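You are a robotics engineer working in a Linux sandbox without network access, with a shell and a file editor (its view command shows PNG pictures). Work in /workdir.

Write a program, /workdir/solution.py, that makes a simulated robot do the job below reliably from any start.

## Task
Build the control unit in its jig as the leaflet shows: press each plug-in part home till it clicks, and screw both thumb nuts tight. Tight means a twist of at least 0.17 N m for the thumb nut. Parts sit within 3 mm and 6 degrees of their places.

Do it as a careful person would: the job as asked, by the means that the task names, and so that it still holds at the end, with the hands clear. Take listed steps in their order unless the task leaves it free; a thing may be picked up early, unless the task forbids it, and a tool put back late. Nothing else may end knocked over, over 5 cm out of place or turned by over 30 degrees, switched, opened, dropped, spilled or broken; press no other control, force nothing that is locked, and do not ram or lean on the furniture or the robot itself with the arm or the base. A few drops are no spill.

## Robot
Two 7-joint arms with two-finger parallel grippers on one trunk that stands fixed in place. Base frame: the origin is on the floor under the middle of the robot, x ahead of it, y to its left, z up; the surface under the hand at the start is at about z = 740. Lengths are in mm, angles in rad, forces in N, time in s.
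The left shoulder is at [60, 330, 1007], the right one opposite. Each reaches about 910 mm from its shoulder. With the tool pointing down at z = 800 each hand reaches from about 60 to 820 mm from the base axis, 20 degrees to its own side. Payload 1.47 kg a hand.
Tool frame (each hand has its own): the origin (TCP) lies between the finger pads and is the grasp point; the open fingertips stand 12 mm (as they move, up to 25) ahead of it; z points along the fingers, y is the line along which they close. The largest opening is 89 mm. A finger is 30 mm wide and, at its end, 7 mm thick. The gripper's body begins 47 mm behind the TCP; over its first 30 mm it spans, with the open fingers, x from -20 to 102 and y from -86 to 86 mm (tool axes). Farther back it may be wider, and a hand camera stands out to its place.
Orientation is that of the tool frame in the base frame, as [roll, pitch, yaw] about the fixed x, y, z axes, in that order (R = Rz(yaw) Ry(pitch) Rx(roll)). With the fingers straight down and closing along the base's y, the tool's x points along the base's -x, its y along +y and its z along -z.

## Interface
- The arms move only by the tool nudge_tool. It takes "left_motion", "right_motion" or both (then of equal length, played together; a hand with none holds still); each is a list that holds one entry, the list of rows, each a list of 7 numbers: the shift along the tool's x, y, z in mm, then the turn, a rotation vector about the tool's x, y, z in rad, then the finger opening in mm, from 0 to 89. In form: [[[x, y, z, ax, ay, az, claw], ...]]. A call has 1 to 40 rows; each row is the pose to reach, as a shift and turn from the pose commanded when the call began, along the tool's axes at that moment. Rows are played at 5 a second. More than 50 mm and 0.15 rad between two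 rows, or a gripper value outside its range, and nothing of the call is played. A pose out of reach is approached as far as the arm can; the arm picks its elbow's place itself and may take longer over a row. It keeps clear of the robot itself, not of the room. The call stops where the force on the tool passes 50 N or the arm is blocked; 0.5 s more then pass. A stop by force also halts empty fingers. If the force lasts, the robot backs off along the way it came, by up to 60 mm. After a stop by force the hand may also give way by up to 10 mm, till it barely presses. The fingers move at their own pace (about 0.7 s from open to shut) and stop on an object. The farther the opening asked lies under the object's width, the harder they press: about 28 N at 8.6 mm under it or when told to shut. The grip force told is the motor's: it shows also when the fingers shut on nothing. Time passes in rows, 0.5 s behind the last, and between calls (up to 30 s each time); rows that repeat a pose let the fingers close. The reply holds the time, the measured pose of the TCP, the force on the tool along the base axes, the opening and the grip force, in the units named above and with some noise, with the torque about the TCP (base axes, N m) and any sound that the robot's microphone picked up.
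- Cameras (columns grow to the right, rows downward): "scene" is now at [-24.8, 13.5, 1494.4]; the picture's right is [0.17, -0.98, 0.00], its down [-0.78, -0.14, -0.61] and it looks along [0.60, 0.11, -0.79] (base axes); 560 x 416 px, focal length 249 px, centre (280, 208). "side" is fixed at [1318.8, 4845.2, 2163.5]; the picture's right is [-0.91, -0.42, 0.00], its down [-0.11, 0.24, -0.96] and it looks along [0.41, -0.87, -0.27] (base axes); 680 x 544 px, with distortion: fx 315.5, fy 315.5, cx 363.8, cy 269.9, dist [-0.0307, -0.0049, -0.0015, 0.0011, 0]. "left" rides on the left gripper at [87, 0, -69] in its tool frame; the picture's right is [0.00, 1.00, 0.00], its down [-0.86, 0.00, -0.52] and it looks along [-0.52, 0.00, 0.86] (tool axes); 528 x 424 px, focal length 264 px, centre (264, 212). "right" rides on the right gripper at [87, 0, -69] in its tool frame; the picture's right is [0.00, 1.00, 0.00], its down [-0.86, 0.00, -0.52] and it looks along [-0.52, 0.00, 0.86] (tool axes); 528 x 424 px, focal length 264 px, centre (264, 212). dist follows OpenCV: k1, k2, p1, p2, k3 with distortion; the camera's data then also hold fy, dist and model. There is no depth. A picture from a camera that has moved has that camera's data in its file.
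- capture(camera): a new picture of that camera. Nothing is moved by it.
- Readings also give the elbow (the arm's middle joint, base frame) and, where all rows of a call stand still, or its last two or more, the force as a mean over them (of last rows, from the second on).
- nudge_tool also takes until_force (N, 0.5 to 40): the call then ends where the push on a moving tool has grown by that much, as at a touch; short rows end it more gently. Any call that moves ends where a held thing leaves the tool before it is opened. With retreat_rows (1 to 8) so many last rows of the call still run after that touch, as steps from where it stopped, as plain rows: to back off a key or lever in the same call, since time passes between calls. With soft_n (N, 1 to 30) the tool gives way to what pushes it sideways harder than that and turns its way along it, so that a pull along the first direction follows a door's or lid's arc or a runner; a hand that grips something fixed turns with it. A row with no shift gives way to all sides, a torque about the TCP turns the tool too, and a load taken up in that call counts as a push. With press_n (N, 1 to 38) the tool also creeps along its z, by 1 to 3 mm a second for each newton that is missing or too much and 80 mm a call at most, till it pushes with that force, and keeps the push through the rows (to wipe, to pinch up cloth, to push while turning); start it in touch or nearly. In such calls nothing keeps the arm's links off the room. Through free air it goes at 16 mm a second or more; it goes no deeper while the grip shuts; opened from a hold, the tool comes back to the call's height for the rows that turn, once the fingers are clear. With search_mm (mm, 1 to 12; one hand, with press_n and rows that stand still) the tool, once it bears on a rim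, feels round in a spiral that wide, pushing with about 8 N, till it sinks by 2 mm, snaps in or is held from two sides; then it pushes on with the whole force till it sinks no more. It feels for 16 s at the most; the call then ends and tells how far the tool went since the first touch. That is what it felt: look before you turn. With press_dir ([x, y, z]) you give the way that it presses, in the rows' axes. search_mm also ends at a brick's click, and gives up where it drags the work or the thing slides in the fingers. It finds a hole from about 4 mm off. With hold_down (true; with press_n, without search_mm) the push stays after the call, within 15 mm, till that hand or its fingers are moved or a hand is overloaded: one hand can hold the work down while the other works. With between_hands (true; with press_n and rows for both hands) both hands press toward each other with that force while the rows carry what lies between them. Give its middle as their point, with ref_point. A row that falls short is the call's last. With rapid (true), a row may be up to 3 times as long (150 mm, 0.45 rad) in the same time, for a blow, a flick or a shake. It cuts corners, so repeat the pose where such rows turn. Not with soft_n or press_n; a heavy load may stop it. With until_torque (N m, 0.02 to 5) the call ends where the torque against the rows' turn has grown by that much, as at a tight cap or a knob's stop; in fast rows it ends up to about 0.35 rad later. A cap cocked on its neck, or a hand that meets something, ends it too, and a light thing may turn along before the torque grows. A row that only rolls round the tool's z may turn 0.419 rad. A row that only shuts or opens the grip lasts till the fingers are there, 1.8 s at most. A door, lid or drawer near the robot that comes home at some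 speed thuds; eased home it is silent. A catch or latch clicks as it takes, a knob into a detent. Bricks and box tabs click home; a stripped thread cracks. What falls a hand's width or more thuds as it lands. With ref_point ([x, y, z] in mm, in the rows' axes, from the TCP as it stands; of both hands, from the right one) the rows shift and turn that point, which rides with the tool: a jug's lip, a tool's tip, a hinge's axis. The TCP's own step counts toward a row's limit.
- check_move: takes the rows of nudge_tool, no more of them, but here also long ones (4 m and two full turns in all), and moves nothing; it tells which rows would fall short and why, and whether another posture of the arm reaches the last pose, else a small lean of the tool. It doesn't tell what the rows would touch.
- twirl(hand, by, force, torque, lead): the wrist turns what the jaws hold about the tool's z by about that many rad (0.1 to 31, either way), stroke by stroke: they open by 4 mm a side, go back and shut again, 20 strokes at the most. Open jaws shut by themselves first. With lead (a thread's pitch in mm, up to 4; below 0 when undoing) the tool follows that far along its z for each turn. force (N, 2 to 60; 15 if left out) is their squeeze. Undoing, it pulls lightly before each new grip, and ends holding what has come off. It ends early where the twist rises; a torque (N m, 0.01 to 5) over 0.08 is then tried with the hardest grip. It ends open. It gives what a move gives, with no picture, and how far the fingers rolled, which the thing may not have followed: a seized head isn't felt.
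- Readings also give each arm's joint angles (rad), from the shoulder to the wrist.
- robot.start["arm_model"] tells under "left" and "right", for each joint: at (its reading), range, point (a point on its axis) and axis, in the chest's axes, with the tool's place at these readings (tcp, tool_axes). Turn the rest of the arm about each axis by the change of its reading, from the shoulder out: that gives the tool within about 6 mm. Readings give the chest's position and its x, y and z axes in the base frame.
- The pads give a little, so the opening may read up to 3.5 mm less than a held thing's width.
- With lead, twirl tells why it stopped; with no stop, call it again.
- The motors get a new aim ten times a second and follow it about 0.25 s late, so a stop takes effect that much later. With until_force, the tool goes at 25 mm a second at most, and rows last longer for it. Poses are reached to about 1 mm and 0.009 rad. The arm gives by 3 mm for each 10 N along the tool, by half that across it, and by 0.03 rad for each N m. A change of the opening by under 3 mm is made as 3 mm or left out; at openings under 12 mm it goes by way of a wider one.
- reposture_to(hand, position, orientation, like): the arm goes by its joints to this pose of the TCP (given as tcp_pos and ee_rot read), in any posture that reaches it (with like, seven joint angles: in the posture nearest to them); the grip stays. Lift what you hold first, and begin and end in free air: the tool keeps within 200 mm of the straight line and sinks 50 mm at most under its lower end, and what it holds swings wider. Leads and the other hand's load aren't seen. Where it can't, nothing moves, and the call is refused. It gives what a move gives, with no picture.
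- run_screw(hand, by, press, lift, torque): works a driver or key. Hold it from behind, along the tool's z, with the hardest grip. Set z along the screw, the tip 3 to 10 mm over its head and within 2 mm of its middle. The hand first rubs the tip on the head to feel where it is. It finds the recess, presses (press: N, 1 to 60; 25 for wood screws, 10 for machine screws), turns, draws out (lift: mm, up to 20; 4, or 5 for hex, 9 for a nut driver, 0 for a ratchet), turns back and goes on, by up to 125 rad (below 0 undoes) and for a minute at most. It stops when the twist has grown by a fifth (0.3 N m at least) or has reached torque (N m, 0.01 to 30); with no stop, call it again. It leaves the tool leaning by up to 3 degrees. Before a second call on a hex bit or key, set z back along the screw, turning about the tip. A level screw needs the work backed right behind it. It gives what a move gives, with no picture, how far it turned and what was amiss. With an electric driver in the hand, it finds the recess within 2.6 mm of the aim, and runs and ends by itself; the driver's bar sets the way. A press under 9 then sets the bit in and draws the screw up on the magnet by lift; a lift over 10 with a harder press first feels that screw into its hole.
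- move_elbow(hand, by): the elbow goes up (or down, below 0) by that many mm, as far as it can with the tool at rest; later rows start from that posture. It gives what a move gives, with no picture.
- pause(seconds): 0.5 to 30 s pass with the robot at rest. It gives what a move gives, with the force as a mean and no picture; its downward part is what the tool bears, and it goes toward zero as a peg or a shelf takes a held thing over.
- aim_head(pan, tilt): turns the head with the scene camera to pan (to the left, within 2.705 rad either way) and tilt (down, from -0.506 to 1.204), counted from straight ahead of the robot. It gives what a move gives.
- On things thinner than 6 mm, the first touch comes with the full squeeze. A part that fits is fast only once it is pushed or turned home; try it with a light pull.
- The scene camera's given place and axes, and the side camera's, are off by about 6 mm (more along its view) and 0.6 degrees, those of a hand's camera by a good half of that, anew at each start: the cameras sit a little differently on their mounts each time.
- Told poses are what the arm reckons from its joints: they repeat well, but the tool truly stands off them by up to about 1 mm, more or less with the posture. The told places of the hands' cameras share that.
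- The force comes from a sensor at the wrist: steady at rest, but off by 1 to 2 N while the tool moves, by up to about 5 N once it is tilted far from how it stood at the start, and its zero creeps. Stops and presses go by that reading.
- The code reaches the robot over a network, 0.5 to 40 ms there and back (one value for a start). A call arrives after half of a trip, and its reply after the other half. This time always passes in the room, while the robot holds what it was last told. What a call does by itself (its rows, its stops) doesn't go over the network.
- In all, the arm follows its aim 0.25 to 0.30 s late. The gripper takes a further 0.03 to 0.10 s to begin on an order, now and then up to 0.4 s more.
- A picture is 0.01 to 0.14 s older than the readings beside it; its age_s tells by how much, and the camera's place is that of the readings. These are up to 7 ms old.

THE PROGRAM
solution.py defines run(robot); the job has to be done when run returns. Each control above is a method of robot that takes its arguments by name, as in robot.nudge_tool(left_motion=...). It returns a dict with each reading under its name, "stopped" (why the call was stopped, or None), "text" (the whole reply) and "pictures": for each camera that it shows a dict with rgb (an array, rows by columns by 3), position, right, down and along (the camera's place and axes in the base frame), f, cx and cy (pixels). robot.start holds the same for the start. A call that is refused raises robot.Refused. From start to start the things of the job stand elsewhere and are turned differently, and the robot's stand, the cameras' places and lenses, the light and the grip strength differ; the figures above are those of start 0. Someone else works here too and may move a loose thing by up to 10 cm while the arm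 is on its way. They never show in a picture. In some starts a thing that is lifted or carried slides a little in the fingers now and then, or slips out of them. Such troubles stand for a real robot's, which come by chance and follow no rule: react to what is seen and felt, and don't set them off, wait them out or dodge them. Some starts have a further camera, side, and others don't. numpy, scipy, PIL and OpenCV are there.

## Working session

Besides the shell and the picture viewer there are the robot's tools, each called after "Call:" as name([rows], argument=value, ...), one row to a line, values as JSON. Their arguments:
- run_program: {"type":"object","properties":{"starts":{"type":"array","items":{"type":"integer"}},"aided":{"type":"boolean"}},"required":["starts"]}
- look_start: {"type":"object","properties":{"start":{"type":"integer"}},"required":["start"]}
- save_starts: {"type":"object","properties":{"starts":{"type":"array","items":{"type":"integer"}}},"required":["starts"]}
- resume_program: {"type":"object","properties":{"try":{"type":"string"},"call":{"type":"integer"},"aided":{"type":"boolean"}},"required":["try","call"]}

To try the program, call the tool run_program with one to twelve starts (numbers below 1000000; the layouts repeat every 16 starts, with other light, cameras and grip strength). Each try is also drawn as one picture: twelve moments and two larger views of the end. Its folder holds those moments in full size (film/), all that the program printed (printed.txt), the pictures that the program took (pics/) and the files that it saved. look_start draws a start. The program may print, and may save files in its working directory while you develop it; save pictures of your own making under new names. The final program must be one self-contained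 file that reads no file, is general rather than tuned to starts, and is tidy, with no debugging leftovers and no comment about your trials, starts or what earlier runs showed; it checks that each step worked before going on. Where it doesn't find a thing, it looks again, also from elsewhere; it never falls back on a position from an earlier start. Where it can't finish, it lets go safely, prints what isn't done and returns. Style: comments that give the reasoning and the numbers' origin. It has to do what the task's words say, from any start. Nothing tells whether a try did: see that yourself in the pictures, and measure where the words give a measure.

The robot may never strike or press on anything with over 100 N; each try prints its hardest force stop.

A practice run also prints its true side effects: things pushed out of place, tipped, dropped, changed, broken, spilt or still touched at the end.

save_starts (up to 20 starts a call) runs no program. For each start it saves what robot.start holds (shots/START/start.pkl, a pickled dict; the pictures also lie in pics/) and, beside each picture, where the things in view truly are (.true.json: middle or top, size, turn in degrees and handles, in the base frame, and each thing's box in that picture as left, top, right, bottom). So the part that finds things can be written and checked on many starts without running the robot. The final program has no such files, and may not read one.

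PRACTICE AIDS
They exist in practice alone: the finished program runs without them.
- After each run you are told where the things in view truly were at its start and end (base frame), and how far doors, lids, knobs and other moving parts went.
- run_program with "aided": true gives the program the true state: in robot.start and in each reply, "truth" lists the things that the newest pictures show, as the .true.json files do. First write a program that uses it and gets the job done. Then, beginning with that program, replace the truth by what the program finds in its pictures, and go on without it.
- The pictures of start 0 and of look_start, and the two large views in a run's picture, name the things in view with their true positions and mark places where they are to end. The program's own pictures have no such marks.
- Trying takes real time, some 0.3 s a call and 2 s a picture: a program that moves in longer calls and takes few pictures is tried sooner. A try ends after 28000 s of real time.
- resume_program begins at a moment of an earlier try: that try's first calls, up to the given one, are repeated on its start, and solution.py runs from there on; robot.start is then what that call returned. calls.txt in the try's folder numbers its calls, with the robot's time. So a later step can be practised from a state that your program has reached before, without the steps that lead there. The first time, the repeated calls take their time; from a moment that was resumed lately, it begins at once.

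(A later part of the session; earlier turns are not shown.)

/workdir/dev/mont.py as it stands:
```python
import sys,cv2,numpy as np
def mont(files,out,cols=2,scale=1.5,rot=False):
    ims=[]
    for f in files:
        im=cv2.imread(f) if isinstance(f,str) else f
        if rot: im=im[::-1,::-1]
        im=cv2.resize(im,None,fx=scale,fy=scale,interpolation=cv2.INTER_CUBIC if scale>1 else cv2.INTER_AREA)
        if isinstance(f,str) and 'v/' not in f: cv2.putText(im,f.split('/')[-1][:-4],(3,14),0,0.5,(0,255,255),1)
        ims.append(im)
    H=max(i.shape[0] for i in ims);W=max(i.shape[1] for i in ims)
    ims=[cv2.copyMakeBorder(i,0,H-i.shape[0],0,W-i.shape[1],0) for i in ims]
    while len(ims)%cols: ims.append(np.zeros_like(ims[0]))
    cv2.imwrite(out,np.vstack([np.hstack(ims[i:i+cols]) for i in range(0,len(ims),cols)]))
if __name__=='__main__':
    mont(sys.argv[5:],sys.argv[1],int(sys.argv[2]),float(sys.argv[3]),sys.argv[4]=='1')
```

```bash
cd /workdir && cat src/30_vision.py src/35_find.py
```

```text
# ---------------------------------------------------------------------------
# Seeing: colours propose where a thing is, its edges say exactly where.
# ---------------------------------------------------------------------------
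# Ranges of hue (degrees), saturation and brightness (the mat's is 1) of the
# materials, once a picture is balanced on the mat.
COLOURS = {
    "mat": ((190, 214), (0.2, 0.8), (0.25, 2)),
    "blue": ((216, 239), (0.45, 2), (0.18, 9)),
    "purple": ((242, 280), (0.33, 2), (0.2, 9)),
    "red": ((-18, 9), (0.42, 2), (0.2, 9)),
    "orange": ((10, 32), (0.33, 2), (0.12, 9)),
    "yellow": ((33, 70), (0.32, 2), (0.12, 9)),
    "green": ((110, 143), (0.45, 2), (0.3, 9)),
    "board": ((130, 170), (0.2, 2), (0.15, 9)),
    "black": (None, (-1, 0.5), (-1, 0.46)),
    "hole": (None, (-1, 2), (-1, 0.6)),
    "white": (None, (-1, 0.24), (0.6, 9)),
    "grey": (None, (-1, 0.2), (0.4, 9)),
}
MAT_RGB = np.array([0.52, 0.78, 1.0])


def sample(image, pixels):
    flat = pixels.reshape(len(pixels), -1, 2).astype(np.float32)
    values = cv2.remap(image, flat, None, cv2.INTER_LINEAR, borderMode=cv2.BORDER_REPLICATE)
    return values.reshape(pixels.shape[:-1] + image.shape[2:])


def balance(views):
    """The gains that give the blue mat its standard colour in these views."""
    few = np.vstack([cv2.blur(view.raw, (3, 3))[::4, ::4] for view in views]).astype(np.float32)
    hue, sat, val = cv2.split(cv2.cvtColor(few, cv2.COLOR_RGB2HSV))
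    mat = few[(abs(hue - 205) < 20) & (sat > 0.25) & (sat < 0.8) & (val > 50)]
    return MAT_RGB / np.median(mat[mat[:, 2] >= np.percentile(mat[:, 2], 30)], 0)


class View:
    """One picture, its camera's pose, and the bodies that hide parts of it."""

    def __init__(self, picture, T, blockers, gain, shade=1.0):
        self.picture, self.T, self.blockers, self.gain = picture, T, list(blockers), gain
        self.shade = shade                        # how little of the light may reach its subject
        self.raw, self.f = picture["rgb"], picture["f"]
        self.centre = np.array([picture["cx"], picture["cy"]]) - 0.5
        self.size = np.array(self.raw.shape[1::-1])
        self.maps = {}

    @property
    def rgb(self):
        if "rgb" not in self.maps:
            self.maps["rgb"] = cv2.GaussianBlur((self.raw * self.gain).astype(np.float32), (0, 0), 0.6)
        return self.maps["rgb"]

    @property
    def edges(self):
        """Per pixel: 0 where the picture is even or only grainy, 1 at a clear edge."""
        if "edges" not in self.maps:
            slope = norm(np.dstack(np.gradient(cv2.GaussianBlur(self.rgb, (0, 0), 0.6), axis=(0, 1))))
            self.maps["edges"] = np.clip((slope - 0.025) / 0.07, 0, 1)
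        return self.maps["edges"]

    def odds(self, colour):
        """Per pixel: +1 well inside the colour's ranges, -1 well outside."""
        if colour not in self.maps:
            hue, sat, val = cv2.split(cv2.cvtColor(self.rgb, cv2.COLOR_RGB2HSV))
            sat = sat * val / (val + 0.04)        # grain makes dark pixels look tinted
            hues, sats, vals = COLOURS[colour]
            inside = [(sat - sats[0]) / 0.08, (sats[1] - sat) / 0.08,
                      (val / self.shade - vals[0]) / 0.07, (vals[1] - val) / 0.07]
            if hues:
                off = abs((hue - sum(hues) / 2 + 180) % 360 - 180)
                inside.append(((hues[1] - hues[0]) / 2 - off) / 3)
            # Glare burns a colour out, so it speaks neither for nor against it.
            burnt = cv2.dilate(self.raw.max(2), np.ones((3, 3))) > 250
            self.maps[colour] = np.clip(np.min(inside, 0), burnt - np.float32(1), 1)
        return self.maps[colour]

    def bores(self, points):
        """How clearly each point is dark within a pale ring of 10 mm, from 0 to 1. That is
        the look of a spacer's end, which shows even where its flank has the tray's colour."""
        ring = rod(0, 0, 10, 0, 0, sides=8) @ self.T[:3, :3].T
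        pale = np.min([sample(self.rgb, self.pixels(points + offset)).min(-1) for offset in ring], 0)
        return np.maximum(1 - sample(self.rgb, self.pixels(points)).mean(-1) / (pale + 1e-3), 0)

    def moved(self, motion):
        """The same view, carried along with all that it shows."""
        other = copy.copy(self)
        other.T = motion @ self.T
        other.blockers = [(shape, motion @ T) for shape, T in self.blockers]
        return other

    def remounted(self, change, gain):
        """The same picture, taken by a camera that sits and sees a little differently."""
        return View(self.picture, self.T @ change, self.blockers, gain)

    def behind(self, bodies):
        """The same view, with more bodies that hide parts of it."""
        other = copy.copy(self)
        other.blockers = self.blockers + list(bodies)
        return other

    def pixels(self, points):
        local = (points - self.T[:3, 3]) @ self.T[:3, :3]
        return local[..., :2] / np.maximum(local[..., 2:], 1.0) * self.f + self.centre

    def rays(self, pixels):
        flat = (np.asarray(pixels, float) - self.centre) / self.f
        return flat @ self.T[:3, :2].T + self.T[:3, 2]

    def ground(self, pixels, z):
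        rays = self.rays(pixels)
        return self.T[:3, 3] + rays * (z - self.T[2, 3]) / np.minimum(rays[..., 2:], -1e-3)

    def sees(self, points, border=3):
        pixels = self.pixels(points)
        seen = ((pixels > border) & (pixels < self.size - 1 - border)).all(1)
        for shape, T in self.blockers:
            eye = at(inv(T), self.T[:3, 3])
            seen &= shape.cast(eye, at(inv(T), points) - eye)[0] > 0.997
        return seen


def outline(shape, T, view, spacing=2.5, creases=False):
    """Visible points on a body's contours: place, outward normal in the
    picture, and the solid they belong to."""
    eye = at(inv(T), view.T[:3, 3])
    a, b, left, right = shape.edges.transpose(1, 0, 2)
    facing = [(side * (eye - a)).sum(1) > 0 for side in (left, right)]
    contour = facing[0] != facing[1]
    wanted = contour | (creases & facing[0] & ((left * right).sum(1) < 0.5))
    length = np.minimum(norm(view.pixels(at(T, b)) - view.pixels(at(T, a))), 600) * wanted
    ends = np.cumsum(length)
    marks = np.arange(spacing / 2, ends[-1], spacing)
    edge = np.searchsorted(ends, marks)
    along = (b - a)[edge]
    local = b[edge] - along * ((ends[edge] - marks) / length[edge])[:, None]
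    ray = local - eye
    out = unit(np.cross(along, ray))
    out *= np.sign((out * (left + right)[edge]).sum(1))[:, None]
    out *= norm(ray)[:, None] / view.f            # about one pixel
    count = len(local)
    depth, solid = shape.cast(eye, np.vstack([ray + 0.05 * out, ray + 1.2 * out]))
    colours = np.array(shape.colours + ["air"])
    owner = shape.owners[edge]
    keep = depth[:count] > 0.997
    keep &= ~contour[edge] | (colours[solid[count:]] != colours[owner]) | creases
    points, out = at(T, local[keep]), out[keep] @ T[:3, :3].T
    seen = view.sees(np.vstack([points - 1.5 * out, points + 1.5 * out])).reshape(2, -1).all(0)
    normals = unit(out[seen] @ view.T[:3, :2])
    return points[seen], normals, np.where(contour[edge], owner, -1)[keep][seen]


def find_edges(view, pixels, normals, colours, reach):
    """Search along the normals for the likeliest step of colour. Returns its
    offset in pixels and a weight from 0 (nothing there) to 1."""
    steps = np.arange(-reach - 1.5, reach + 1.6, 0.5)
    line = pixels[:, None] + steps[:, None] * normals[:, None]
    side = (normals[:, ::-1] * [1, -1])[:, None]
    profile = sum(sample(view.rgb, line + k * side) for k in (-1, 0, 1)) / 3
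    slope = norm(profile[:, 2:] - profile[:, :-2])
    before, peak, after = slope[:, :-2], slope[:, 1:-1], slope[:, 2:]
    steps = steps[2:-2]
    strength = peak / (peak + 0.07)               # 0.07 a pixel: a faint but true edge
    score = np.log(peak + 0.02) - 0.8 * (steps / reach) ** 2
    for colour in set(colours) & set(COLOURS):
        # The body's own colour should end at the step.
        own = colours == colour
        score[own] += 0.25 * np.cumsum(sample(view.odds(colour), line[own]), 1)[:, 2:-2]
    crest = (peak >= before) & (peak > after)
    best = (np.arange(len(pixels)), np.where(crest, score, -99).argmax(1))
    bend = np.maximum(2 * peak - before - after, 1e-6)[best]
    offset = steps[best[1]] + np.clip(0.25 * (after - before)[best] / bend, -0.25, 0.25)
    return offset, strength[best] ** 2 * crest[best]


def edge_rows(shape, T, view, pivot, reach, spacing, creases):
    """For each contour point: how it moves in the picture as the body shifts and
    turns about pivot, how far off the edge lies, and how clear that edge is."""
    points, normals, owners = outline(shape, T, view, spacing, creases)
    if not len(points):
        return np.zeros((0, 6)), np.zeros(0), np.zeros(0)
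    pixels = view.pixels(points)
    colours = np.array(shape.colours + ["crease"])[owners]
    offsets, weights = find_edges(view, pixels, normals, colours, reach)
    shift = np.stack([((view.pixels(points + 0.01 * axis) - pixels) * normals).sum(1) * 100
                      for axis in (X, Y, Z)], 1)
    return np.c_[shift, np.cross(points - pivot, shift)], offsets, weights


def robust_step(rows, reach, slack, moved):
    """Least squares that sheds stray edges. Also returns the support: the share
    of the contour that then lies on a clear edge."""
    slopes, offsets, weights = (np.concatenate(column) for column in zip(*rows))
    stiffness, step = np.diag(1 / np.square(slack)), np.zeros(len(slack))
    if len(offsets) < 8:
        return step, 0.0
    for scale in np.geomspace(reach, max(0.2 * reach, 0.45), 4):
        trust = weights / (1 + ((offsets - slopes @ step) / scale) ** 2) ** 2
        normal = slopes.T @ (slopes * trust[:, None]) + stiffness
        step = np.linalg.solve(normal, slopes.T @ (trust * offsets) - stiffness @ moved)
    return step, np.mean(weights * np.exp(-((offsets - slopes @ step) / 0.8) ** 2))


class Fit:
    """The pose that lays a body's contours on the edges in the views.

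    slack holds how far the pose may be off along and about the axes of the
    views' frame; reaches is the search range (pixels) of each round."""

    def __init__(self, shape, T, views, slack, reaches=(4, 3, 2, 1.5), spacing=2.5,
                 creases=False):
        self.T, moved = T, np.zeros(6)
        for reach in reaches:
            pivot = at(self.T, shape.middle)
            rows = [edge_rows(shape, self.T, view, pivot, reach, spacing, creases) for view in views]
            step, self.support = robust_step(rows, reach, slack, moved)
            moved += step
            self.T = pose(step[:3]) @ about(pivot, turn(step[3:])) @ self.T

class Plan:
    """A grid over the bench, on which the views are laid together."""

    def __init__(self, low, high, cell):
        axes = [np.arange(a, b, cell) for a, b in zip(low[:2], high[:2])]
        self.cell, self.xy = cell, np.stack(np.meshgrid(*axes, indexing="ij"), -1)

    def points(self, z):
        return np.dstack([self.xy, np.broadcast_to(z, self.xy.shape[:2])])

    def holds(self, point):
        return bool(((point[:2] >= self.xy[0, 0]) & (point[:2] <= self.xy[-1, -1])).all())

    def blend(self, views, z, measure, hidden=()):
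        """The mean over the views of measure(view, points) at height z, 0 where unseen.
        Steep views count most. hidden lists the corners of solids to leave out."""
        points, total, weight = self.points(z), 0.0, 1e-2
        for view in views:
            free = np.zeros(view.size[::-1], np.float32)
            free[2:-2, 2:-2] = 1
            own = [at(T, corners) for shape, T in view.blockers for corners in shape.corners]
            for corners in own + list(hidden):
                pixels = np.clip(view.pixels(corners), -20000, 20000).astype(np.int32)
                cv2.fillConvexPoly(free, cv2.convexHull(pixels), 0)
            pixels, steep = view.pixels(points), unit(view.T[:3, 3] - points)[..., 2]
            share = sample(cv2.erode(free, np.ones((7, 7))), pixels) * steep ** 6
            total = total + share * measure(view, points)
            weight = weight + share
        return (total / weight).astype(np.float32)

    def colour(self, views, z, colour, least=-1, hidden=()):
        return self.blend(views, z, lambda view, points: np.maximum(
            sample(view.odds(colour), view.pixels(points)), least), hidden)

    def blur(self, values, width):
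        return cv2.GaussianBlur(values, (0, 0), width / self.cell)

    def peaks(self, values, least, spacing):
        """Places of the local maxima, highest first."""
        values, found = np.where(values < cv2.dilate(values, np.ones((3, 3))), least, values), []
        while values.max() > least and len(found) < 30:
            found.append(self.xy[np.unravel_index(values.argmax(), values.shape)])
            values[norm(self.xy - found[-1]) < spacing] = least
        return found


def best_views(views, point, count, border=25):
    seeing = [view for view in views if view.sees(np.array([point]), border)[0]]
    return sorted(seeing, key=lambda view: norm(view.T[:3, 3] - point))[:count]


FLAT_SLACK = (5, 5, 1, 0.001, 0.001, 0.05)


def find_large(shape, views, plan, table, height, yaws):
    """Match the top view of a large thing, with mat around it, against the
    plan; its edges then decide between the best matches."""
    half = int(shape.radius / plan.cell) + 5
    grid = Plan([-half * plan.cell] * 2, [(half + 0.5) * plan.cell] * 2, plan.cell).points(0)
    colours = sorted(set(shape.colours) & set(COLOURS))
    maps = {colour: np.pad(plan.colour(views, table + height, colour), half)
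            for colour in colours + ["mat"]}
    matches = []
    for yaw in yaws:
        solid = shape.cast(1e5 * Z, grid.reshape(-1, 3) @ turn(yaw * Z) - 1e5 * Z)[1]
        labels = np.array(shape.colours + ["air"])[solid].reshape(grid.shape[:2])
        body = (labels != "air").astype(np.uint8)
        labels[cv2.dilate(body, np.ones((9, 9))) > body] = "mat"
        score = sum(cv2.matchTemplate(maps[c], (labels == c).astype(np.float32), cv2.TM_CCORR)
                    / np.sqrt((labels == c).sum() + 1) for c in maps)
        matches += [(score[tuple(np.round((xy - plan.xy[0, 0]) / plan.cell).astype(int))],
                     pose([*xy, table], turn(yaw * Z)))
                    for xy in plan.peaks(score, score.max() * 0.7, 100)[:2]]
    fits = []
    for T in distinct(matches, 4, 40, 0.5):
        chosen = best_views(views, at(T, shape.middle), 5)
        if chosen:
            fits.append(Fit(shape, T, chosen, FLAT_SLACK, (9, 6, 4, 2, 1.5), 6, True))
    return max(fits, key=lambda fit: fit.support, default=None)


def find_leaflet(views, plan, table):
    """The leaflet is paper up to its lower and side edges, with mat seen beyond them."""
    def border(inset):
        foot = [(x, inset, 0) for x in np.linspace(-200, 200, 14)]
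        return at(SHEET, foot + [(s * (210 - inset), y, 0) for s in SIDES for y in range(10, 130, 20)])

    matches = []
    for yaw in np.radians(np.arange(-126, -53, 3)):
        R, score = turn(yaw * Z), 0.0
        for view, (inset, colour) in itertools.product(views, ((5, "grey"), (-8, "mat"))):
            pixels = view.pixels(plan.points(table)[:, :, None] + border(inset) @ R.T)
            inside = ((pixels > 0) & (pixels < view.size)).all(-1)
            score = score + (sample(view.odds(colour), pixels) * inside).sum(-1)
        matches += [(score.max(), pose([*xy, table], R)) for xy in plan.peaks(score, 0, 1000)]
    fits = [Fit(LEAFLET, T, views, FLAT_SLACK, (9, 6, 4, 2, 1.5), 6)
            for T in distinct(matches, 3, 10, 0.04)]
    return max(fits, key=lambda fit: fit.support, default=None)


def distinct(matches, count, distance, angle):
    """The poses of the best (score, pose) matches that differ from each other."""
    kept = []
    for _, T in sorted(matches, key=lambda match: -match[0]):
        if all(np.greater(apart(T, other), (distance, angle)).any() for other in kept):
            kept.append(T)
        if len(kept) == count:
            break
    return kept


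def paint(shape, T, view, pixels):
    """The colour that the body shows at each of a grid of pixels."""
    solid = shape.cast(at(inv(T), view.T[:3, 3]), view.rays(pixels.reshape(-1, 2)) @ T[:3, :3])[1]
    return np.array(shape.colours + ["air"])[solid].reshape(pixels.shape[:2])


class Patch:
    """A square of one view around a small part, about 28 cells to the part."""

    def __init__(self, shape, middle, view, span=0.0):
        self.shape, self.view, self.half = shape, view, 17
        self.centre = view.pixels(middle)
        across = unit(np.cross(middle - view.T[:3, 3], view.T[:3, :2].T))
        self.step = norm(view.pixels(middle + shape.radius * across) - self.centre).max() / 14
        self.extra = int(np.ceil(1.5 * span * 14 / shape.radius))
        wide = self._grid(self.half + self.extra)
        along = unit(view.rays(wide.reshape(-1, 2))) * norm(middle - view.T[:3, 3])
        self.seen = view.sees(view.T[:3, 3] + along).reshape(wide.shape[:2])
        self.odds = {colour: sample(view.odds(colour), wide) * self.seen
                     for colour in set(shape.colours) & set(COLOURS)}
        if "white" in self.odds:                  # on the pale tray, white proves nothing
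            border = np.r_[self.odds["white"][[0, -1]].ravel(), self.odds["white"][:, [0, -1]].ravel()]
            self.odds["white"] = np.minimum(self.odds["white"], 1 - np.mean(border > 0)).astype(np.float32)
        self.edges = sample(view.edges, wide) * self.seen

    def _grid(self, half):
        steps = np.arange(-half, half + 1) * self.step
        return self.centre + np.stack(np.meshgrid(steps, steps), -1)

    def match(self, T, edge_weight=1.0):
        """For each shift, the cells that have the part's colours less those
        that haven't, and the part's area. Its main colour should also stop
        at its outline and at its labels and bare metal."""
        labels = paint(self.shape, T, self.view, self._grid(self.half))
        known, body = np.isin(labels, list(self.odds)), (labels != "air").astype(np.uint8)
        rim = (cv2.dilate(body, np.ones((5, 5))) > 0) & ~known
        masks = [(odds, labels == colour) for colour, odds in self.odds.items()]
        masks.append((-np.maximum(self.odds[self.shape.colours[0]], 0), rim))
        main = (labels == self.shape.colours[0]).astype(np.uint8)
        masks.append((self.edges, cv2.morphologyEx(main, cv2.MORPH_GRADIENT, np.ones((3, 3)))
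                      * edge_weight / 2))
        return sum(cv2.matchTemplate(odds, mask.astype(np.float32), cv2.TM_CCORR)
                   for odds, mask in masks), known.sum()

    def shifts(self, points):
        return (self.view.pixels(points) - self.centre) / self.step + self.extra


LOOSE_SLACK, NO_SLACK = (3, 3, 2, 0.15, 0.15, 0.2), (1e-5,) * 6


class Part:
    """A part of some kind at pose T, and how sure that is."""

    def __init__(self, kind, T, rating=1.0):
        self.kind, self.T, self.rating, self.middle = kind, T, rating, at(T, kind.shape.middle)

    def overlaps(self, other):
        """Whether the two claim the same place, as seen from above."""
        level = pose(Z * (self.middle[2] - other.middle[2]))
        step = inv(self.T) @ level @ other.T
        ours, theirs = self.kind.shape, other.kind.shape
        return norm(self.middle - other.middle) < 45 and any(
            ((points > shape.low) & (points < shape.high)).all(1).mean() > 0.15
            for shape, points in ((ours, at(step, theirs.skin)), (theirs, at(inv(step), ours.skin))))


class Sighting(Part):
    """A fit of a part, rated by its edges and, if it is small, by its colours."""

    def __init__(self, kind, T, views, slack=LOOSE_SLACK, reaches=(4, 3, 2, 1.5), creases=False):
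        fit = Fit(kind.shape, T, views, slack, reaches, 5 if kind.large else 2, creases or kind.large)
        super().__init__(kind, fit.T, 2 * fit.support)
        self.support = fit.support
        if not kind.large:
            matches = [Patch(kind.shape, self.middle, view).match(self.T, 0) for view in views]
            colour = sum(score[0, 0] for score, _ in matches) / max(sum(a for _, a in matches), 1)
            self.rating = fit.support + 0.5 * colour
        if kind is SPACER:
            ends = at(self.T, [0 * Z, -kind.height * Z])
            self.rating += 0.6 * np.mean([view.bores(ends).max() for view in views])

    @property
    def present(self):
        """Glare can wash the colour out, so a clear outline where it is expected will do."""
        return self.rating > 0.22 or self.support > 0.2


def orientations(kind, rest):
    standing = abs(rest[2, 2]) > 0.5
    full = 1 if standing and kind.round else 180 if standing or kind.two_way else 360
    return [turn(yaw * Z) @ rest for yaw in np.radians(np.arange(0, full, 15))]


def match_poses(kind, rotations, middle, floor, views, span):
    """The best place within span of middle for each rotation, as (score, pose)."""
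    shape = kind.shape
    patches = [Patch(shape, middle, view, span + 6) for view in views]
    steps = np.linspace(-span, span, 2 * int(span / 1.2) + 1)
    offsets = np.stack(np.meshgrid(steps, steps, [0, 3, 6, 10]), -1).reshape(len(steps), -1, 3)
    matches = []
    for R in rotations:
        resting = floor - ((shape.points - shape.middle) @ R[2]).min()
        places = offsets + [middle[0], middle[1], resting]
        score = -offsets[..., 2] * len(views)     # most parts lie on the floor
        for patch in patches:
            score = score + sample(patch.match(pose(middle - R @ shape.middle, R))[0],
                                   patch.shifts(places))
        best = np.unravel_index(score.argmax(), score.shape)
        matches.append((score[best], pose(places[best] - R @ shape.middle, R)))
    return matches


def settled(kind, T, floor):
    """The pose nearest to T in which the part lies flat on the floor."""
    R = T[:3, :3]
    up = max(np.r_[R.T, -R.T], key=lambda axis: axis[2])
    if kind.round:
        up = R[:, 2] * np.sign(R[2, 2]) if abs(R[2, 2]) > 0.7 else unit(Z - R[2, 2] * R[:, 2])
    T = about(at(T, kind.shape.middle), align(up, Z)) @ T
    return pose(Z * (floor - at(T, kind.shape.points)[:, 2].min())) @ T


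def best_of(sightings):
    return max(sightings, key=lambda sighting: sighting.rating)


def reversed_ends(kind, T):
    return T @ about(-Z * kind.body[2] / 2, turn(np.pi * X))


def disc_votes(T, view):
    """How much it looks as if a capacitor at pose T had its silver disc at the top, its blue
    end at the bottom. Blue counts double, because a gleam can make the blue end look silvery."""
    votes = 0.0
    for sign, z in ((1, 0), (-1, -CAPACITOR.height)):
        points = at(T, rod(0, 0, 7, z, z))
        facing = sign * unit(view.T[:3, 3] - points[0]) @ T[:3, 2]
        blue = np.mean(sample(view.odds("blue"), view.pixels(points)) * view.sees(points))
        votes -= sign * max(facing - 0.1, 0) * max(blue, 2 * blue)
    return votes


def blade_votes(T, view):
    """The share of the blades that shows as brass, for a relay at pose T."""
    points = at(T, list(itertools.product((-8.1, 8.1), range(-8, 9, 4), (-28, -31, -34))))
    brass = sample(cv2.dilate(view.odds("yellow"), np.ones((3, 3))), view.pixels(points))
    return np.mean(np.maximum(brass, 0) * view.behind([(RELAY_BODY, T)]).sees(points))


def oriented(kind, T, views):
    """A capacitor's or a relay's body has much the same outline whichever end is its top.
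    Of those poses, the one that its disc or its blades speak for; in doubt, T itself."""
    if kind is CAPACITOR:
        votes, turns, doubt = disc_votes, [OVERTURNED], 0.02
    elif kind in RELAYS:
        votes, turns, doubt = blade_votes, [R for R in SQUARE if R[2, 2] < 0.5], 0.3
    else:
        return T
    poses = [T] + [T @ about(-Z * kind.body[2] / 2, R) for R in turns]
    return max(poses, key=lambda other: sum(votes(other, view) for view in views) + doubt * (other is T))


def settle_on(part, floors, views):
    """Fit a part anew. Its ends, or a relay's sides, may look much alike, so each
    is tried; and it lies flat unless it clearly leans and has something to lean on."""
    kind, found = part.kind, []
    first = oriented(kind, part.T, views)
    for swap in [0 * X] + [np.pi * X] * (not kind.two_way) + [np.pi / 2 * Z] * (kind in RELAYS):
        T = oriented(kind, first @ about(-Z * kind.body[2] / 2, turn(swap)), views)
        leaning = Sighting(kind, T, views, reaches=(3, 2, 1.5))
        leaning.rating -= 0.05 if np.ptp(floors) > 2 else 0.2
        lowest = at(leaning.T, kind.shape.points)[:, 2].min()
        flat = settled(kind, leaning.T, floors[abs(floors - lowest).argmin()])
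        found.append(Sighting(kind, flat, views, (3, 3, 0.3, 0.001, 0.001, 0.2), (3, 2, 1.5)))
        if np.greater(apart(flat, leaning.T), (3, 0.12)).any():     # more than the fit's own error
            found.append(leaning)
    return best_of(found)


def sight(kind, xy, floors, views, span=10):
    """The likeliest pose of a part of this kind near xy, however it lies.
    floors holds the heights of what is under that place."""
    floor = np.percentile(floors, 25)
    middle, found = np.array([*xy[:2], floor + kind.body.min() / 2]), []
    for rest in kind.rests + kind.rare:
        usual = any(rest is other for other in kind.rests)
        matches = match_poses(kind, orientations(kind, rest), middle, floor, views, span)
        found.append(best_of(Sighting(kind, T, views) for T in distinct(matches, 1 + 2 * usual, 8, 0.4)))
        found[-1].rating -= 0.06 * (not usual)
    best = best_of(found)
    if best.rating < 0.2:
        return best
    if np.ptp(floors) > 2:
        leans = [turn(0.4 * towards(yaw)) @ best.T[:3, :3] for yaw in np.arange(8) * np.pi / 4]
        rivals = distinct(match_poses(kind, leans, best.middle, floor, views, 4), 3, 8, 0.4)
        best = best_of([best] + [Sighting(kind, T, views) for T in rivals])
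    return settle_on(best, floors, views)
```

```bash
cd /workdir && W=230 dev/lg 018_start58 1385 1580 | cut -c1-230 | head -80
```

```text
[1387] after cover 0.88 [-0.5 0.4 0.]
[1399] take thumb nut left cost 1.53 rating 0.49 moved [0.3 0.4 -1.2] [0. 0 -0.]
[1400] felt 0.0 0 5.14
thumb nut: the left arm stopped: stopped in row 5 (left hand): the held thing left the tool; the commanded pose is now the measured one
[1417] take thumb nut left cost 1.87 rating 0.55 moved [0.4 -0.1 1.3] [0. 0 0.]
[1418] felt 0.0 0 -0.72
[1420] set down thumb nut [504. 376. 754.]
[1434] take thumb nut left cost 1.53 rating 0.46 moved [-0.1 -0.1 2.6] [0 0 -0.]
[1435] felt 0.0 0 1.7
[1441] held thumb nut [4.2 2.8 4. 1.3 3.7 1.2] [0.2 0 -0.1] [0. -0.025 -0.]
[1444] lowered [-0.2 -0.2 2.7]
[1447] twirled [-1.2 1.5 2.] 19.2 None
[1449] twirled [0.3 0.5 1.8] 15.36 None
[1451] twirled [-1.1 0.2 2.2] 15.36 None
[1453] twirled [-0.5 2.8 4.8] 18.5 None
[1455] twirled [-1.2 2.8 3.6] 15.36 None
[1460] after thumb nut 0.62 [2.7 -0.2 0.]
thumb nut: it isn't home
[1474] take thumb nut left cost 1.87 rating 0.64 moved [0.4 0.1 -2.2] [0 0 0.]
[1475] felt 0.0 0 2.12
[1477] set down thumb nut [504. 376. 754.1]
thumb nut: the left arm stopped: stopped (left hand): the held thing left the tool; the commanded pose is now the measured one
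[1519] settle 0.33 [601. -149.8 739.4]
[1532] take thumb nut left cost 1.87 rating 0.61 moved [0.9 -1.1 -2.5] [0. 0 0.]
[1533] felt 0.0 0 2.99
[1535] set down thumb nut [504. 376. 740.]
[1549] take thumb nut left cost 1.53 rating 0.49 moved [-0.7 -0.9 -1.7] [0 0 -0.]
[1550] felt 0.0 0 5.6
[1556] held thumb nut [5.9 2.5 5.8 3. 3.2 2.9] [-0.1 0 -1.2] [0. -0.003 0.]
[1558] lowered [0.4 -0.6 15.3]
[1559] bear 9 {'search_mm': 3} [1.8 -1.5 6.7] [612.9 230.7 849.7] 13
[1560] bear 1 {} [0.3 -0.2 0.4] [610.3 233.1 849.6] 13
[1560] searched [-5. -0.7 14.2]
thumb nut: it doesn't slip onto its stud
[1565] held thumb nut [5.8 2.4 5.7 2.8 3.2 2.7] [0 0 -1.4] [0 -0.013 -0.]
[1567] lowered [0.5 -0.4 16.2]
[1568] bear 9 {'search_mm': 3} [-3.8 -1.6 9.] [614.7 236.4 849.1] 13
[1569] bear 1 {} [-0.2 0.1 0.] [614.1 239.7 849.] 13
[1569] searched [-1.1 6. 15.]
thumb nut: it doesn't slip onto its stud
[1574] held thumb nut [5.6 2.3 5.6 3.1 3.2 2.9] [0 0 -1.4] [0 -0.009 0.]
[1576] lowered [0.8 0.1 16.1]
[1577] bear 9 {'search_mm': 3} [-1.4 -3.1 7.8] [614.8 236.1 848.6] 13
[1578] bear 1 {} [-0.1 0 0.2] [614.4 239.5 848.7] 13
[1578] searched [-0.9 5.8 16.1]
thumb nut: it doesn't slip onto its stud
[1579] set down thumb nut [504. 376. 754.5]
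```

```bash
cd /workdir && cat dev/rp; W=330 dev/rp 018_start58 1398 1404; W=330 dev/rp 018_start58 1441 1461; ls runs/018_start58/v | awk -F_ '$1>1390 && $1<1560' | tr '\n' ' '; grep -n "twirl" runs/018_start58/texts.txt | head -3 | cut -c1-700
```

```text
#!/bin/bash
awk -v a=$2 -v b=$3 '$1>=a&&$1<=b' /workdir/runs/$1/replies.txt | grep -v capture | sed "s/nudge_tool //; s/ M=\[[^]]*\]//; s/, 'press_dir': \[[^]]*\]//; s/'stopped': .stopped in //; s/ (\(left\|right\) hand)//; s/the force on the tool changed.*asked;.*got./TOUCH/; s/{} //; s/ {}//; s/'until_force'/uf/; s/, /,/g" | cut -c1-${W:-150}
1398 t=2081.2 left 6 p=[761.8,237.9,785.1] F=[-0.2,-0.5,0.0] gap=38.7 g=0.0
1400 t=2083.3 left 7 {uf: 6} p=[761.9,237.9,769.7] F=[-0.1,-0.5,0.2] gap=38.7 g=0.1
1401 t=2084.5 left 1 p=[761.9,237.9,769.8] F=[-0.1,-0.7,0.3] gap=24.0 g=23.7
1402 t=2086.0 left 5 {uf: 15} p=[762.4,237.3,789.7] F=[0.0,-0.4,-0.2] gap=24.0 g=24.2
1403 t=2087.4 left 5 p=[750.0,239.2,884.9] F=[-0.1,-0.4,-0.3] gap=14.7 g=0.1 {row 5: the held thing left the tool; the commanded pose is now the measured one'}
1404 t=2089.1 left 1 p=[749.3,239.4,908.0] F=[-0.2,-0.5,0.3] gap=14.7 g=0.1
1442 t=2137.2 left 1 p=[614.9,233.7,848.9] F=[-0.2,-0.6,-0.3] gap=24.9 g=25.5
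1443 t=2139.5 left 9 {uf: 5} p=[614.9,233.7,839.9] F=[-0.3,-0.4,0.2] gap=24.9 g=25.0
1444 t=2141.3 left 5 {uf: 8} p=[614.8,233.4,839.3] F=[-0.4,-0.3,-0.1] gap=24.9 g=25.1 {row 5: TOUCH}
1445 t=2142.3 left 1 p=[615.6,233.5,839.4] F=[-0.3,-0.4,0.2] gap=34.8 g=0.0
1446 t=2143.4 left 3 p=[615.8,234.3,838.9] F=[-0.4,-0.3,0.3] gap=34.8 g=0.0
1447 t=2212.0 twirl left 0 {'by': 31,'force': 20,'torque': 0.25,'lead': 0.8} p=[614.3,235.1,840.0] F=[-0.3,-0.3,-0.2] gap=37.6 g=0.1 {'fingers rolled': 19.199,'strokes': 7}
1448 t=2213.5 left 22 p=[614.7,235.9,840.6] F=[-0.4,-0.3,0.0] gap=37.6 g=0.1
1449 t=2276.7 twirl left 0 {'by': 31,'force': 20,'torque': 0.25,'lead': 0.8} p=[615.8,234.1,839.8] F=[-0.3,-0.3,0.1] gap=36.1 g=0.1 {'fingers rolled': 15.359,'strokes': 6}
1450 t=2278.7 left 22 p=[616.0,232.9,839.4] F=[-0.2,-0.4,-0.2] gap=36.1 g=0.1
1451 t=2339.8 twirl left 0 {'by': 31,'force': 20,'torque': 0.25,'lead': 0.8} p=[614.4,233.8,840.2] F=[-0.3,-0.2,-0.1] gap=36.3 g=0.2 {'fingers rolled': 15.359,'strokes': 6}
1452 t=2341.2 left 21 p=[614.3,234.3,839.9] F=[-0.5,-0.8,-0.1] gap=36.3 g=0.2
1453 t=2408.6 twirl left 0 {'by': 31,'force': 20,'torque': 0.25,'lead': 0.8} p=[615.0,236.4,842.8] F=[0.2,-0.3,-0.2] gap=22.0 g=0.0 {'fingers rolled': 18.5,'strokes': 7}
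1454 t=2409.8 left 22 p=[615.3,236.4,842.3] F=[0.5,0.2,-0.2] gap=37.2 g=0.0
1455 t=2472.6 twirl left 0 {'by': 31,'force': 20,'torque': 0.25,'lead': 0.8} p=[614.3,236.4,841.6] F=[-0.1,-0.1,0.0] gap=23.1 g=0.0 {'fingers rolled': 15.359,'strokes': 6}
1456 t=2473.7 left 22 p=[615.3,236.7,841.5] F=[0.0,-0.5,0.3] gap=37.2 g=0.1
1457 t=2530.5 twirl left 0 {'by': 31,'force': 20,'torque': 0.25,'lead': 0.8} p=[616.6,237.8,844.9] F=[0.1,0.5,-0.2] gap=0.0 g=22.6 {'stopped': 'the grip shut on nothing','fingers rolled': 12.217,'strokes': 5}
1458 t=2531.6 left 1 p=[616.6,237.8,844.8] F=[0.1,0.5,-0.2] gap=38.1 g=0.0
1459 t=2532.8 left 3 p=[616.8,238.0,870.4] F=[0.3,0.2,0.0] gap=38.1 g=0.1
1461 t=2534.3 left 4 p=[583.7,178.6,860.6] F=[0.0,0.4,-0.5] gap=80.3 g=0.1
1399_take0.png 1399_take1.pkl 1399_take1.png 1417_take0.png 1417_take1.pkl 1417_take1.png 1434_take0.png 1434_take1.pkl 1434_take1.png 1441_base0.pkl 1441_base0.png 1460_after0.pkl 1460_after0.png 1474_take0.png 1474_take1.pkl 1474_take1.png 1532_take0.png 1532_take1.pkl 1532_take1.png 1549_take0.png 1549_take1.pkl 1549_take1.png 1556_base0.pkl 1556_base0.png 
```

```bash
cd /workdir && for s in 56 57 61 62 63 69; do echo == $s; grep -E "twirled|lowered|searched|after thumb" runs/018_start$s/log.txt | tail -16 | awk '/twirled|thumb/{f=1} {print}' | cut -c1-110 | tail -14; done
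```

```text
== 56
[958] lowered [0.3 0.  0.2]
[983] lowered [-0.  -0.6 -0.2]
[1030] lowered [ 0.3 -0.3  5. ]
[1033] twirled [ 0.1  0.7 -1.7] 18.5  None
[1035] twirled [ 0.1  0.6 -3.2] 18.5  None
[1037] twirled [-0.1  0.4 -1.2] 1.71 the twist at the wrist rose to the torque asked for None
[1039] twirled [0.1 0.6 0. ] 0.02 the twist at the wrist rose to the torque asked for None
[1042] after thumb nut 0.6 [-0.1  0.3  0. ]
[1061] lowered [0.  0.7 6.7]
[1063] searched [2.  0.1 3.4]
[1066] twirled [-0.2  1.9 -1.5] 18.33  None
[1068] twirled [-0.3  0.5 -2.1] 18.33  None
[1070] twirled [-0.1  0.9  0.3] 1.47 the twist at the wrist rose to the torque asked for None
[1073] after thumb nut 0.61 [-0.5  0.3  0. ]
== 57
[1013] twirled [-1.7  1.1 -2.2] 18.68  None
[1015] twirled [-1.7 -0.2 -1.5] 18.68  None
[1017] twirled [-2.  -0.1 -0.1] 0.75 the twist at the wrist rose to the torque asked for None
[1020] after thumb nut 0.59 [-1.8 -0.2  0. ]
[1053] lowered [ 0.7 -0.8 13.2]
[1055] searched [-0.5  0.6 10. ]
[1062] lowered [0.2 0.3 6.6]
[1064] searched [1.2 0.3 6.2]
[1092] lowered [ 0.1 -0.3  8.4]
[1094] searched [1.4 0.1 5.3]
[1097] twirled [ 0.1  1.1 -1.3] 18.85  None
[1099] twirled [-0.7  1.5 -3. ] 18.5  None
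[1101] twirled [ 0.1  0.5 -3.1] 0.52 the twist at the wrist rose to the torque asked for None
[1104] after thumb nut 0.52 [-0.5  1.   0. ]
== 61
[1065] lowered [ 0.3  0.8 -0.4]
[1091] lowered [ 0.3 -0.5 -0.2]
[1113] lowered [-0.7  0.3  6.8]
[1115] searched [-2.2 -0.1  4.5]
[1118] twirled [-1.3  0.  -3. ] 18.5  None
[1120] twirled [-1.3 -0.2 -1.2] 18.5  None
[1122] twirled [-0.7 -0.4  0.1] 0.72 the twist at the wrist rose to the torque asked for None
[1125] after thumb nut 0.68 [-1.7 -0.5  0. ]
[1169] lowered [-0.1  0.4  4.7]
[1172] twirled [-0.6  0.8 -2.3] 19.02  None
[1174] twirled [-0.5  0.5 -4.2] 15.36  None
[1176] twirled [-0.6  0.3 -3.6] 3.26 the twist at the wrist rose to the torque asked for None
[1178] twirled [ 0.6 -0.6 -0.5] 0.02 the twist at the wrist rose to the torque asked for None
[1181] after thumb nut 0.68 [-0.2  0.8  0. ]
== 62
[1083] lowered [ 0.  -0.2  1.1]
[1109] lowered [0.4 0.3 0.2]
[1129] lowered [-0.1  0.3  6.9]
[1131] searched [-1.   0.1  4.2]
[1134] twirled [-1.4  0.6 -2.8] 18.33  None
[1136] twirled [-1.8  0.4 -2.8] 18.33  None
[1138] twirled [-1.6  0.1  0.2] 1.08 the twist at the wrist rose to the torque asked for None
[1141] after thumb nut 0.61 [-1.3 -0.5  0. ]
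[1200] lowered [ 0.5 -0.3 10. ]
[1202] searched [-1.9  0.4  4.3]
[1205] twirled [-2.2  1.2 -3.9] 18.68  None
[1207] twirled [-1.9  0.4 -2.1] 18.68  None
[1209] twirled [-1.6  0.5  0.2] 0.65 the twist at the wrist rose to the torque asked for None
[1212] after thumb nut 0.53 [-1.7  0.3  0. ]
== 63
[1172] lowered [ 0.2 -0.2  7.7]
[1174] searched [-0.7  0.4  3.9]
[1177] twirled [-3.   0.5 -2.5] 19.02  None
[1179] twirled [-2.7 -0.4 -5.6] 15.36  None
[1181] twirled [-2.3 -0.2 -6.8] 3.67 the twist at the wrist rose to the torque asked for None
[1183] twirled [-0.4 -0.1 -0.1] 0.02 the twist at the wrist rose to the torque asked for None
[1186] after thumb nut 0.59 [-1.4 -0.2  0. ]
[1205] lowered [ 0.8 -0.2  8.3]
[1207] searched [-2.1  0.9  2.8]
[1210] twirled [-2.2  0.7 -2.2] 19.2  None
[1212] twirled [-1.2  0.3 -2.6] 15.36  None
[1214] twirled [-1.8  0.9 -2.9] 3.23 the twist at the wrist rose to the torque asked for None
[1216] twirled [-0.3 -0.5 -0.1] 0.38 the twist at the wrist rose to the torque asked for None
[1219] after thumb nut 0.58 [-0.7 -0.   0. ]
== 69
[1076] lowered [ 0.  -0.  -0.7]
[1121] lowered [-0.3 -0.2  6.3]
[1123] searched [-1.4  0.   4.4]
[1126] twirled [-1.5  0.1 -2.1] 19.02  None
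[1128] twirled [-2.3  0.6 -3.8] 15.36  None
[1130] twirled [-1.7  0.3 -6. ] 3.23 the twist at the wrist rose to the torque asked for None
[1132] twirled [-0.  -0.1  0.2] 0.02 the twist at the wrist rose to the torque asked for None
[1135] after thumb nut 0.56 [-2.  -0.2  0. ]
[1155] lowered [ 0.6 -0.1  8.3]
[1157] searched [-0.1  0.7  3.1]
[1160] twirled [-1.4  0.3 -2. ] 18.68  None
[1162] twirled [-1.6  0.7 -2.8] 18.68  None
[1164] twirled [-0.5  0.7  0.4] 0.65 the twist at the wrist rose to the torque asked for None
[1167] after thumb nut 0.61 [-1.1  0.9  0. ]
```

```bash
cd /workdir && ls runs/018_start58; grep -E "^14(47|49|53|57) " runs/018_start58/texts.txt | cut -c1-900 | head; head -c 600 runs/018_start58/texts.txt; python - <<'E'
import ast,re
for l in open('/workdir/runs/018_start58/truth.txt'):
    n=int(l.split()[0])
    if 1385<n<1560 and ('nut' in l or 'cover' in l):
        try:
            d=ast.literal_eval(l[l.index('['):])
        except Exception as e:
            print(l[:200]); break
        print(n,[(t['name'],[round(c,1) for c in t['centre']],t.get('tilt')) for t in d if 'nut' in t['name'] or 'cover' in t['name']])
E
```

```text
calls.txt
ck_1020_held12.pkl
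ck_1072_held12.pkl
ck_1090_done13.pkl
ck_1139_held13.pkl
ck_1175_held13.pkl
ck_1193_done14.pkl
ck_1270_held14.pkl
ck_1288_done15.pkl
ck_1324_held15.pkl
ck_1336_done16.pkl
ck_1349_held16.pkl
ck_1361_done17.pkl
ck_1375_held17.pkl
ck_1387_done18.pkl
ck_1402_held18.pkl
ck_1437_held18.pkl
ck_1552_held18.pkl
ck_1561_held18.pkl
ck_1570_held18.pkl
ck_1594_held18.pkl
ck_1603_held18.pkl
ck_1612_held18.pkl
ck_1636_held18.pkl
ck_1645_held18.pkl
ck_1654_held18.pkl
ck_1678_held18.pkl
ck_1687_held18.pkl
ck_374_held0.pkl
ck_385_done1.pkl
ck_399_held1.pkl
ck_411_done2.pkl
ck_441_held2.pkl
ck_457_done3.pkl
ck_507_held3.pkl
ck_526_done4.pkl
ck_571_held4.pkl
ck_590_done5.pkl
ck_61_survey.pkl
ck_621_held5.pkl
ck_641_done6.pkl
ck_688_held6.pkl
ck_707_done7.pkl
ck_737_held7.pkl
ck_757_done8.pkl
ck_787_held8.pkl
ck_806_done9.pkl
ck_836_held9.pkl
ck_853_done10.pkl
ck_900_held10.pkl
ck_917_done11.pkl
ck_974_held11.pkl
ck_990_done12.pkl
film
film.png
log.txt
pics
printed.txt
replies.txt
solution.py
texts.txt
truth.txt
v
--- 1

--- 2

--- 3

--- 4

--- 5
taken
--- 6

--- 7
taken
--- 8

--- 9
taken
--- 10

--- 11
taken
--- 12

--- 13
taken
--- 14

--- 15
taken
--- 16

--- 17

--- 18
taken
--- 19

--- 20
taken
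--- 21

--- 22
taken
--- 23

--- 24
taken
--- 25

--- 26
taken
--- 27

--- 28
taken
--- 29

--- 30
taken
--- 31

--- 32
taken
--- 33

--- 34
taken
--- 35

--- 36
taken
--- 37

--- 38

--- 39
taken
--- 40

--- 41

--- 42

--- 43
taken
--- 44

--- 45

--- 46

--- 47
taken
--- 48

--- 49

--- 50

--- 51

--- 52

--- 53
taken
--- 54

--- 55

--- 56

--- 57
taken
--- 58

--- 59

--- 60

--- 61
taken
--- 62

---1387 [('unit cover', [609.0, 150.0, 795.0], 0), ('thumb nut', [763.0, 237.0, 747.0], 0), ('thumb nut', [769.0, 173.0, 747.0], 0)]
1391 [('unit cover', [609.0, 150.0, 795.0], 0), ('thumb nut', [763.0, 237.0, 747.0], 0), ('thumb nut', [769.0, 173.0, 747.0], 0)]
1393 [('unit cover', [609.0, 150.0, 795.0], 0), ('thumb nut', [763.0, 237.0, 747.0], 0), ('thumb nut', [769.0, 173.0, 747.0], 0)]
1397 [('unit cover', [609.0, 150.0, 795.0], 0), ('thumb nut', [763.0, 237.0, 747.0], 0), ('thumb nut', [769.0, 173.0, 747.0], 0)]
1399 [('unit cover', [609.0, 150.0, 795.0], 0), ('thumb nut', [763.0, 237.0, 747.0], 0), ('thumb nut', [769.0, 173.0, 747.0], 0)]
1407 [('unit cover', [609.0, 150.0, 795.0], 0), ('thumb nut', [793.0, 286.0, 747.0], 180), ('thumb nut', [769.0, 173.0, 747.0], 0)]
1409 [('unit cover', [609.0, 150.0, 795.0], 0), ('thumb nut', [793.0, 286.0, 747.0], 180), ('thumb nut', [769.0, 173.0, 747.0], 0)]
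1411 [('unit cover', [609.0, 150.0, 795.0], 0), ('thumb nut', [793.0, 286.0, 747.0], 180), ('thumb nut', [769.0, 173.0, 747.0], 0)]
1413 [('unit cover', [609.0, 150.0, 795.0], 0), ('thumb nut', [793.0, 286.0, 747.0], 180), ('thumb nut', [769.0, 173.0, 747.0], 0)]
1415 [('unit cover', [609.0, 150.0, 795.0], 0), ('thumb nut', [793.0, 286.0, 747.0], 180), ('thumb nut', [769.0, 173.0, 747.0], 0)]
1417 [('unit cover', [609.0, 150.0, 795.0], 0), ('thumb nut', [793.0, 286.0, 747.0], 180), ('thumb nut', [769.0, 173.0, 747.0], 0)]
1439 [('unit cover', [609.0, 150.0, 795.0], 0), ('thumb nut', [566.0, 233.0, 872.0], 180)]
1441 [('unit cover', [609.0, 150.0, 795.0], 0), ('thumb nut', [617.0, 234.0, 837.0], 180)]
1460 [('unit cover', [610.0, 151.0, 795.0], 0), ('thumb nut', [616.0, 234.0, 814.0], 180)]
1462 [('unit cover', [610.0, 151.0, 795.0], 0), ('thumb nut', [616.0, 234.0, 814.0], 180), ('thumb nut', [769.0, 173.0, 747.0], 0)]
1464 [('unit cover', [610.0, 151.0, 795.0], 0), ('thumb nut', [616.0, 234.0, 814.0], 180)]
1468 [('unit cover', [610.0, 151.0, 795.0], 0), ('thumb nut', [616.0, 234.0, 814.0], 180), ('thumb nut', [769.0, 173.0, 747.0], 0)]
1470 [('unit cover', [610.0, 151.0, 795.0], 0), ('thumb nut', [769.0, 173.0, 747.0], 0)]
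1472 [('unit cover', [610.0, 151.0, 795.0], 0), ('thumb nut', [769.0, 173.0, 747.0], 0)]
1474 [('unit cover', [610.0, 151.0, 795.0], 0), ('thumb nut', [769.0, 173.0, 747.0], 0)]
1482 [('unit cover', [610.0, 151.0, 795.0], 0), ('thumb nut', [616.0, 234.0, 814.0], 180), ('thumb nut', [754.0, 36.0, 747.0], 0)]
1484 [('unit cover', [610.0, 151.0, 795.0], 0)]
1488 [('unit cover', [610.0, 151.0, 795.0], 0)]
1490 [('unit cover', [610.0, 151.0, 795.0], 0)]
1492 [('unit cover', [610.0, 151.0, 795.0], 0)]
1494 [('unit cover', [610.0, 151.0, 795.0], 0), ('thumb nut', [616.0, 234.0, 814.0], 180), ('thumb nut', [754.0, 36.0, 747.0], 0)]
1496 [('unit cover', [610.0, 151.0, 795.0], 0), ('thumb nut', [616.0, 234.0, 814.0], 180)]
1498 [('unit cover', [610.0, 151.0, 795.0], 0)]
1500 [('unit cover', [610.0, 151.0, 795.0], 0)]
1502 [('unit cover', [610.0, 151.0, 795.0], 0), ('thumb nut', [616.0, 234.0, 814.0], 180)]
1504 [('unit cover', [610.0, 151.0, 795.0], 0), ('thumb nut', [754.0, 36.0, 747.0], 0)]
1509 [('unit cover', [610.0, 151.0, 795.0], 0), ('thumb nut', [754.0, 36.0, 747.0], 0)]
1511 [('unit cover', [610.0, 151.0, 795.0], 0), ('thumb nut', [754.0, 36.0, 747.0], 0)]
1513 [('unit cover', [610.0, 151.0, 795.0], 0), ('thumb nut', [754.0, 36.0, 747.0], 0)]
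1515 [('unit cover', [610.0, 151.0, 795.0], 0), ('thumb nut', [754.0, 36.0, 747.0], 0)]
1517 [('unit cover', [610.0, 151.0, 795.0], 0), ('thumb nut', [754.0, 36.0, 747.0], 0)]
1519 [('unit cover', [610.0, 151.0, 795.0], 0), ('thumb nut', [754.0, 36.0, 747.0], 0)]
1523 [('unit cover', [610.0, 151.0, 795.0], 0), ('thumb nut', [754.0, 36.0, 747.0], 0)]
1525 [('unit cover', [610.0, 151.0, 795.0], 0), ('thumb nut', [754.0, 36.0, 747.0], 0)]
1530 [('unit cover', [610.0, 152.0, 795.0], 0), ('thumb nut', [754.0, 36.0, 747.0], 0)]
1532 [('unit cover', [610.0, 152.0, 795.0], 0), ('thumb nut', [754.0, 36.0, 747.0], 0)]
1543 [('unit cover', [610.0, 152.0, 795.0], 0), ('thumb nut', [615.0, 234.0, 814.0], 180), ('thumb nut', [504.0, 376.0, 747.0], 0)]
1545 [('unit cover', [610.0, 152.0, 795.0], 0), ('thumb nut', [504.0, 376.0, 747.0], 0)]
1547 [('unit cover', [610.0, 152.0, 795.0], 0), ('thumb nut', [504.0, 376.0, 747.0], 0)]
1549 [('unit cover', [610.0, 152.0, 795.0], 0), ('thumb nut', [504.0, 376.0, 747.0], 0)]
1554 [('unit cover', [610.0, 152.0, 795.0], 0), ('thumb nut', [615.0, 234.0, 814.0], 180), ('thumb nut', [565.0, 233.0, 867.0], 1)]
1556 [('unit cover', [610.0, 152.0, 795.0], 0), ('thumb nut', [615.0, 234.0, 814.0], 180), ('thumb nut', [615.0, 235.0, 832.0], 1)]
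```

```bash
cd /workdir && python dev/mont.py v/m.png 3 1 0 runs/018_start58/v/{1417_take1,1434_take1,1441_base0,1460_after0,1474_take1,1556_base0}.png
```

```text
(no output)
```

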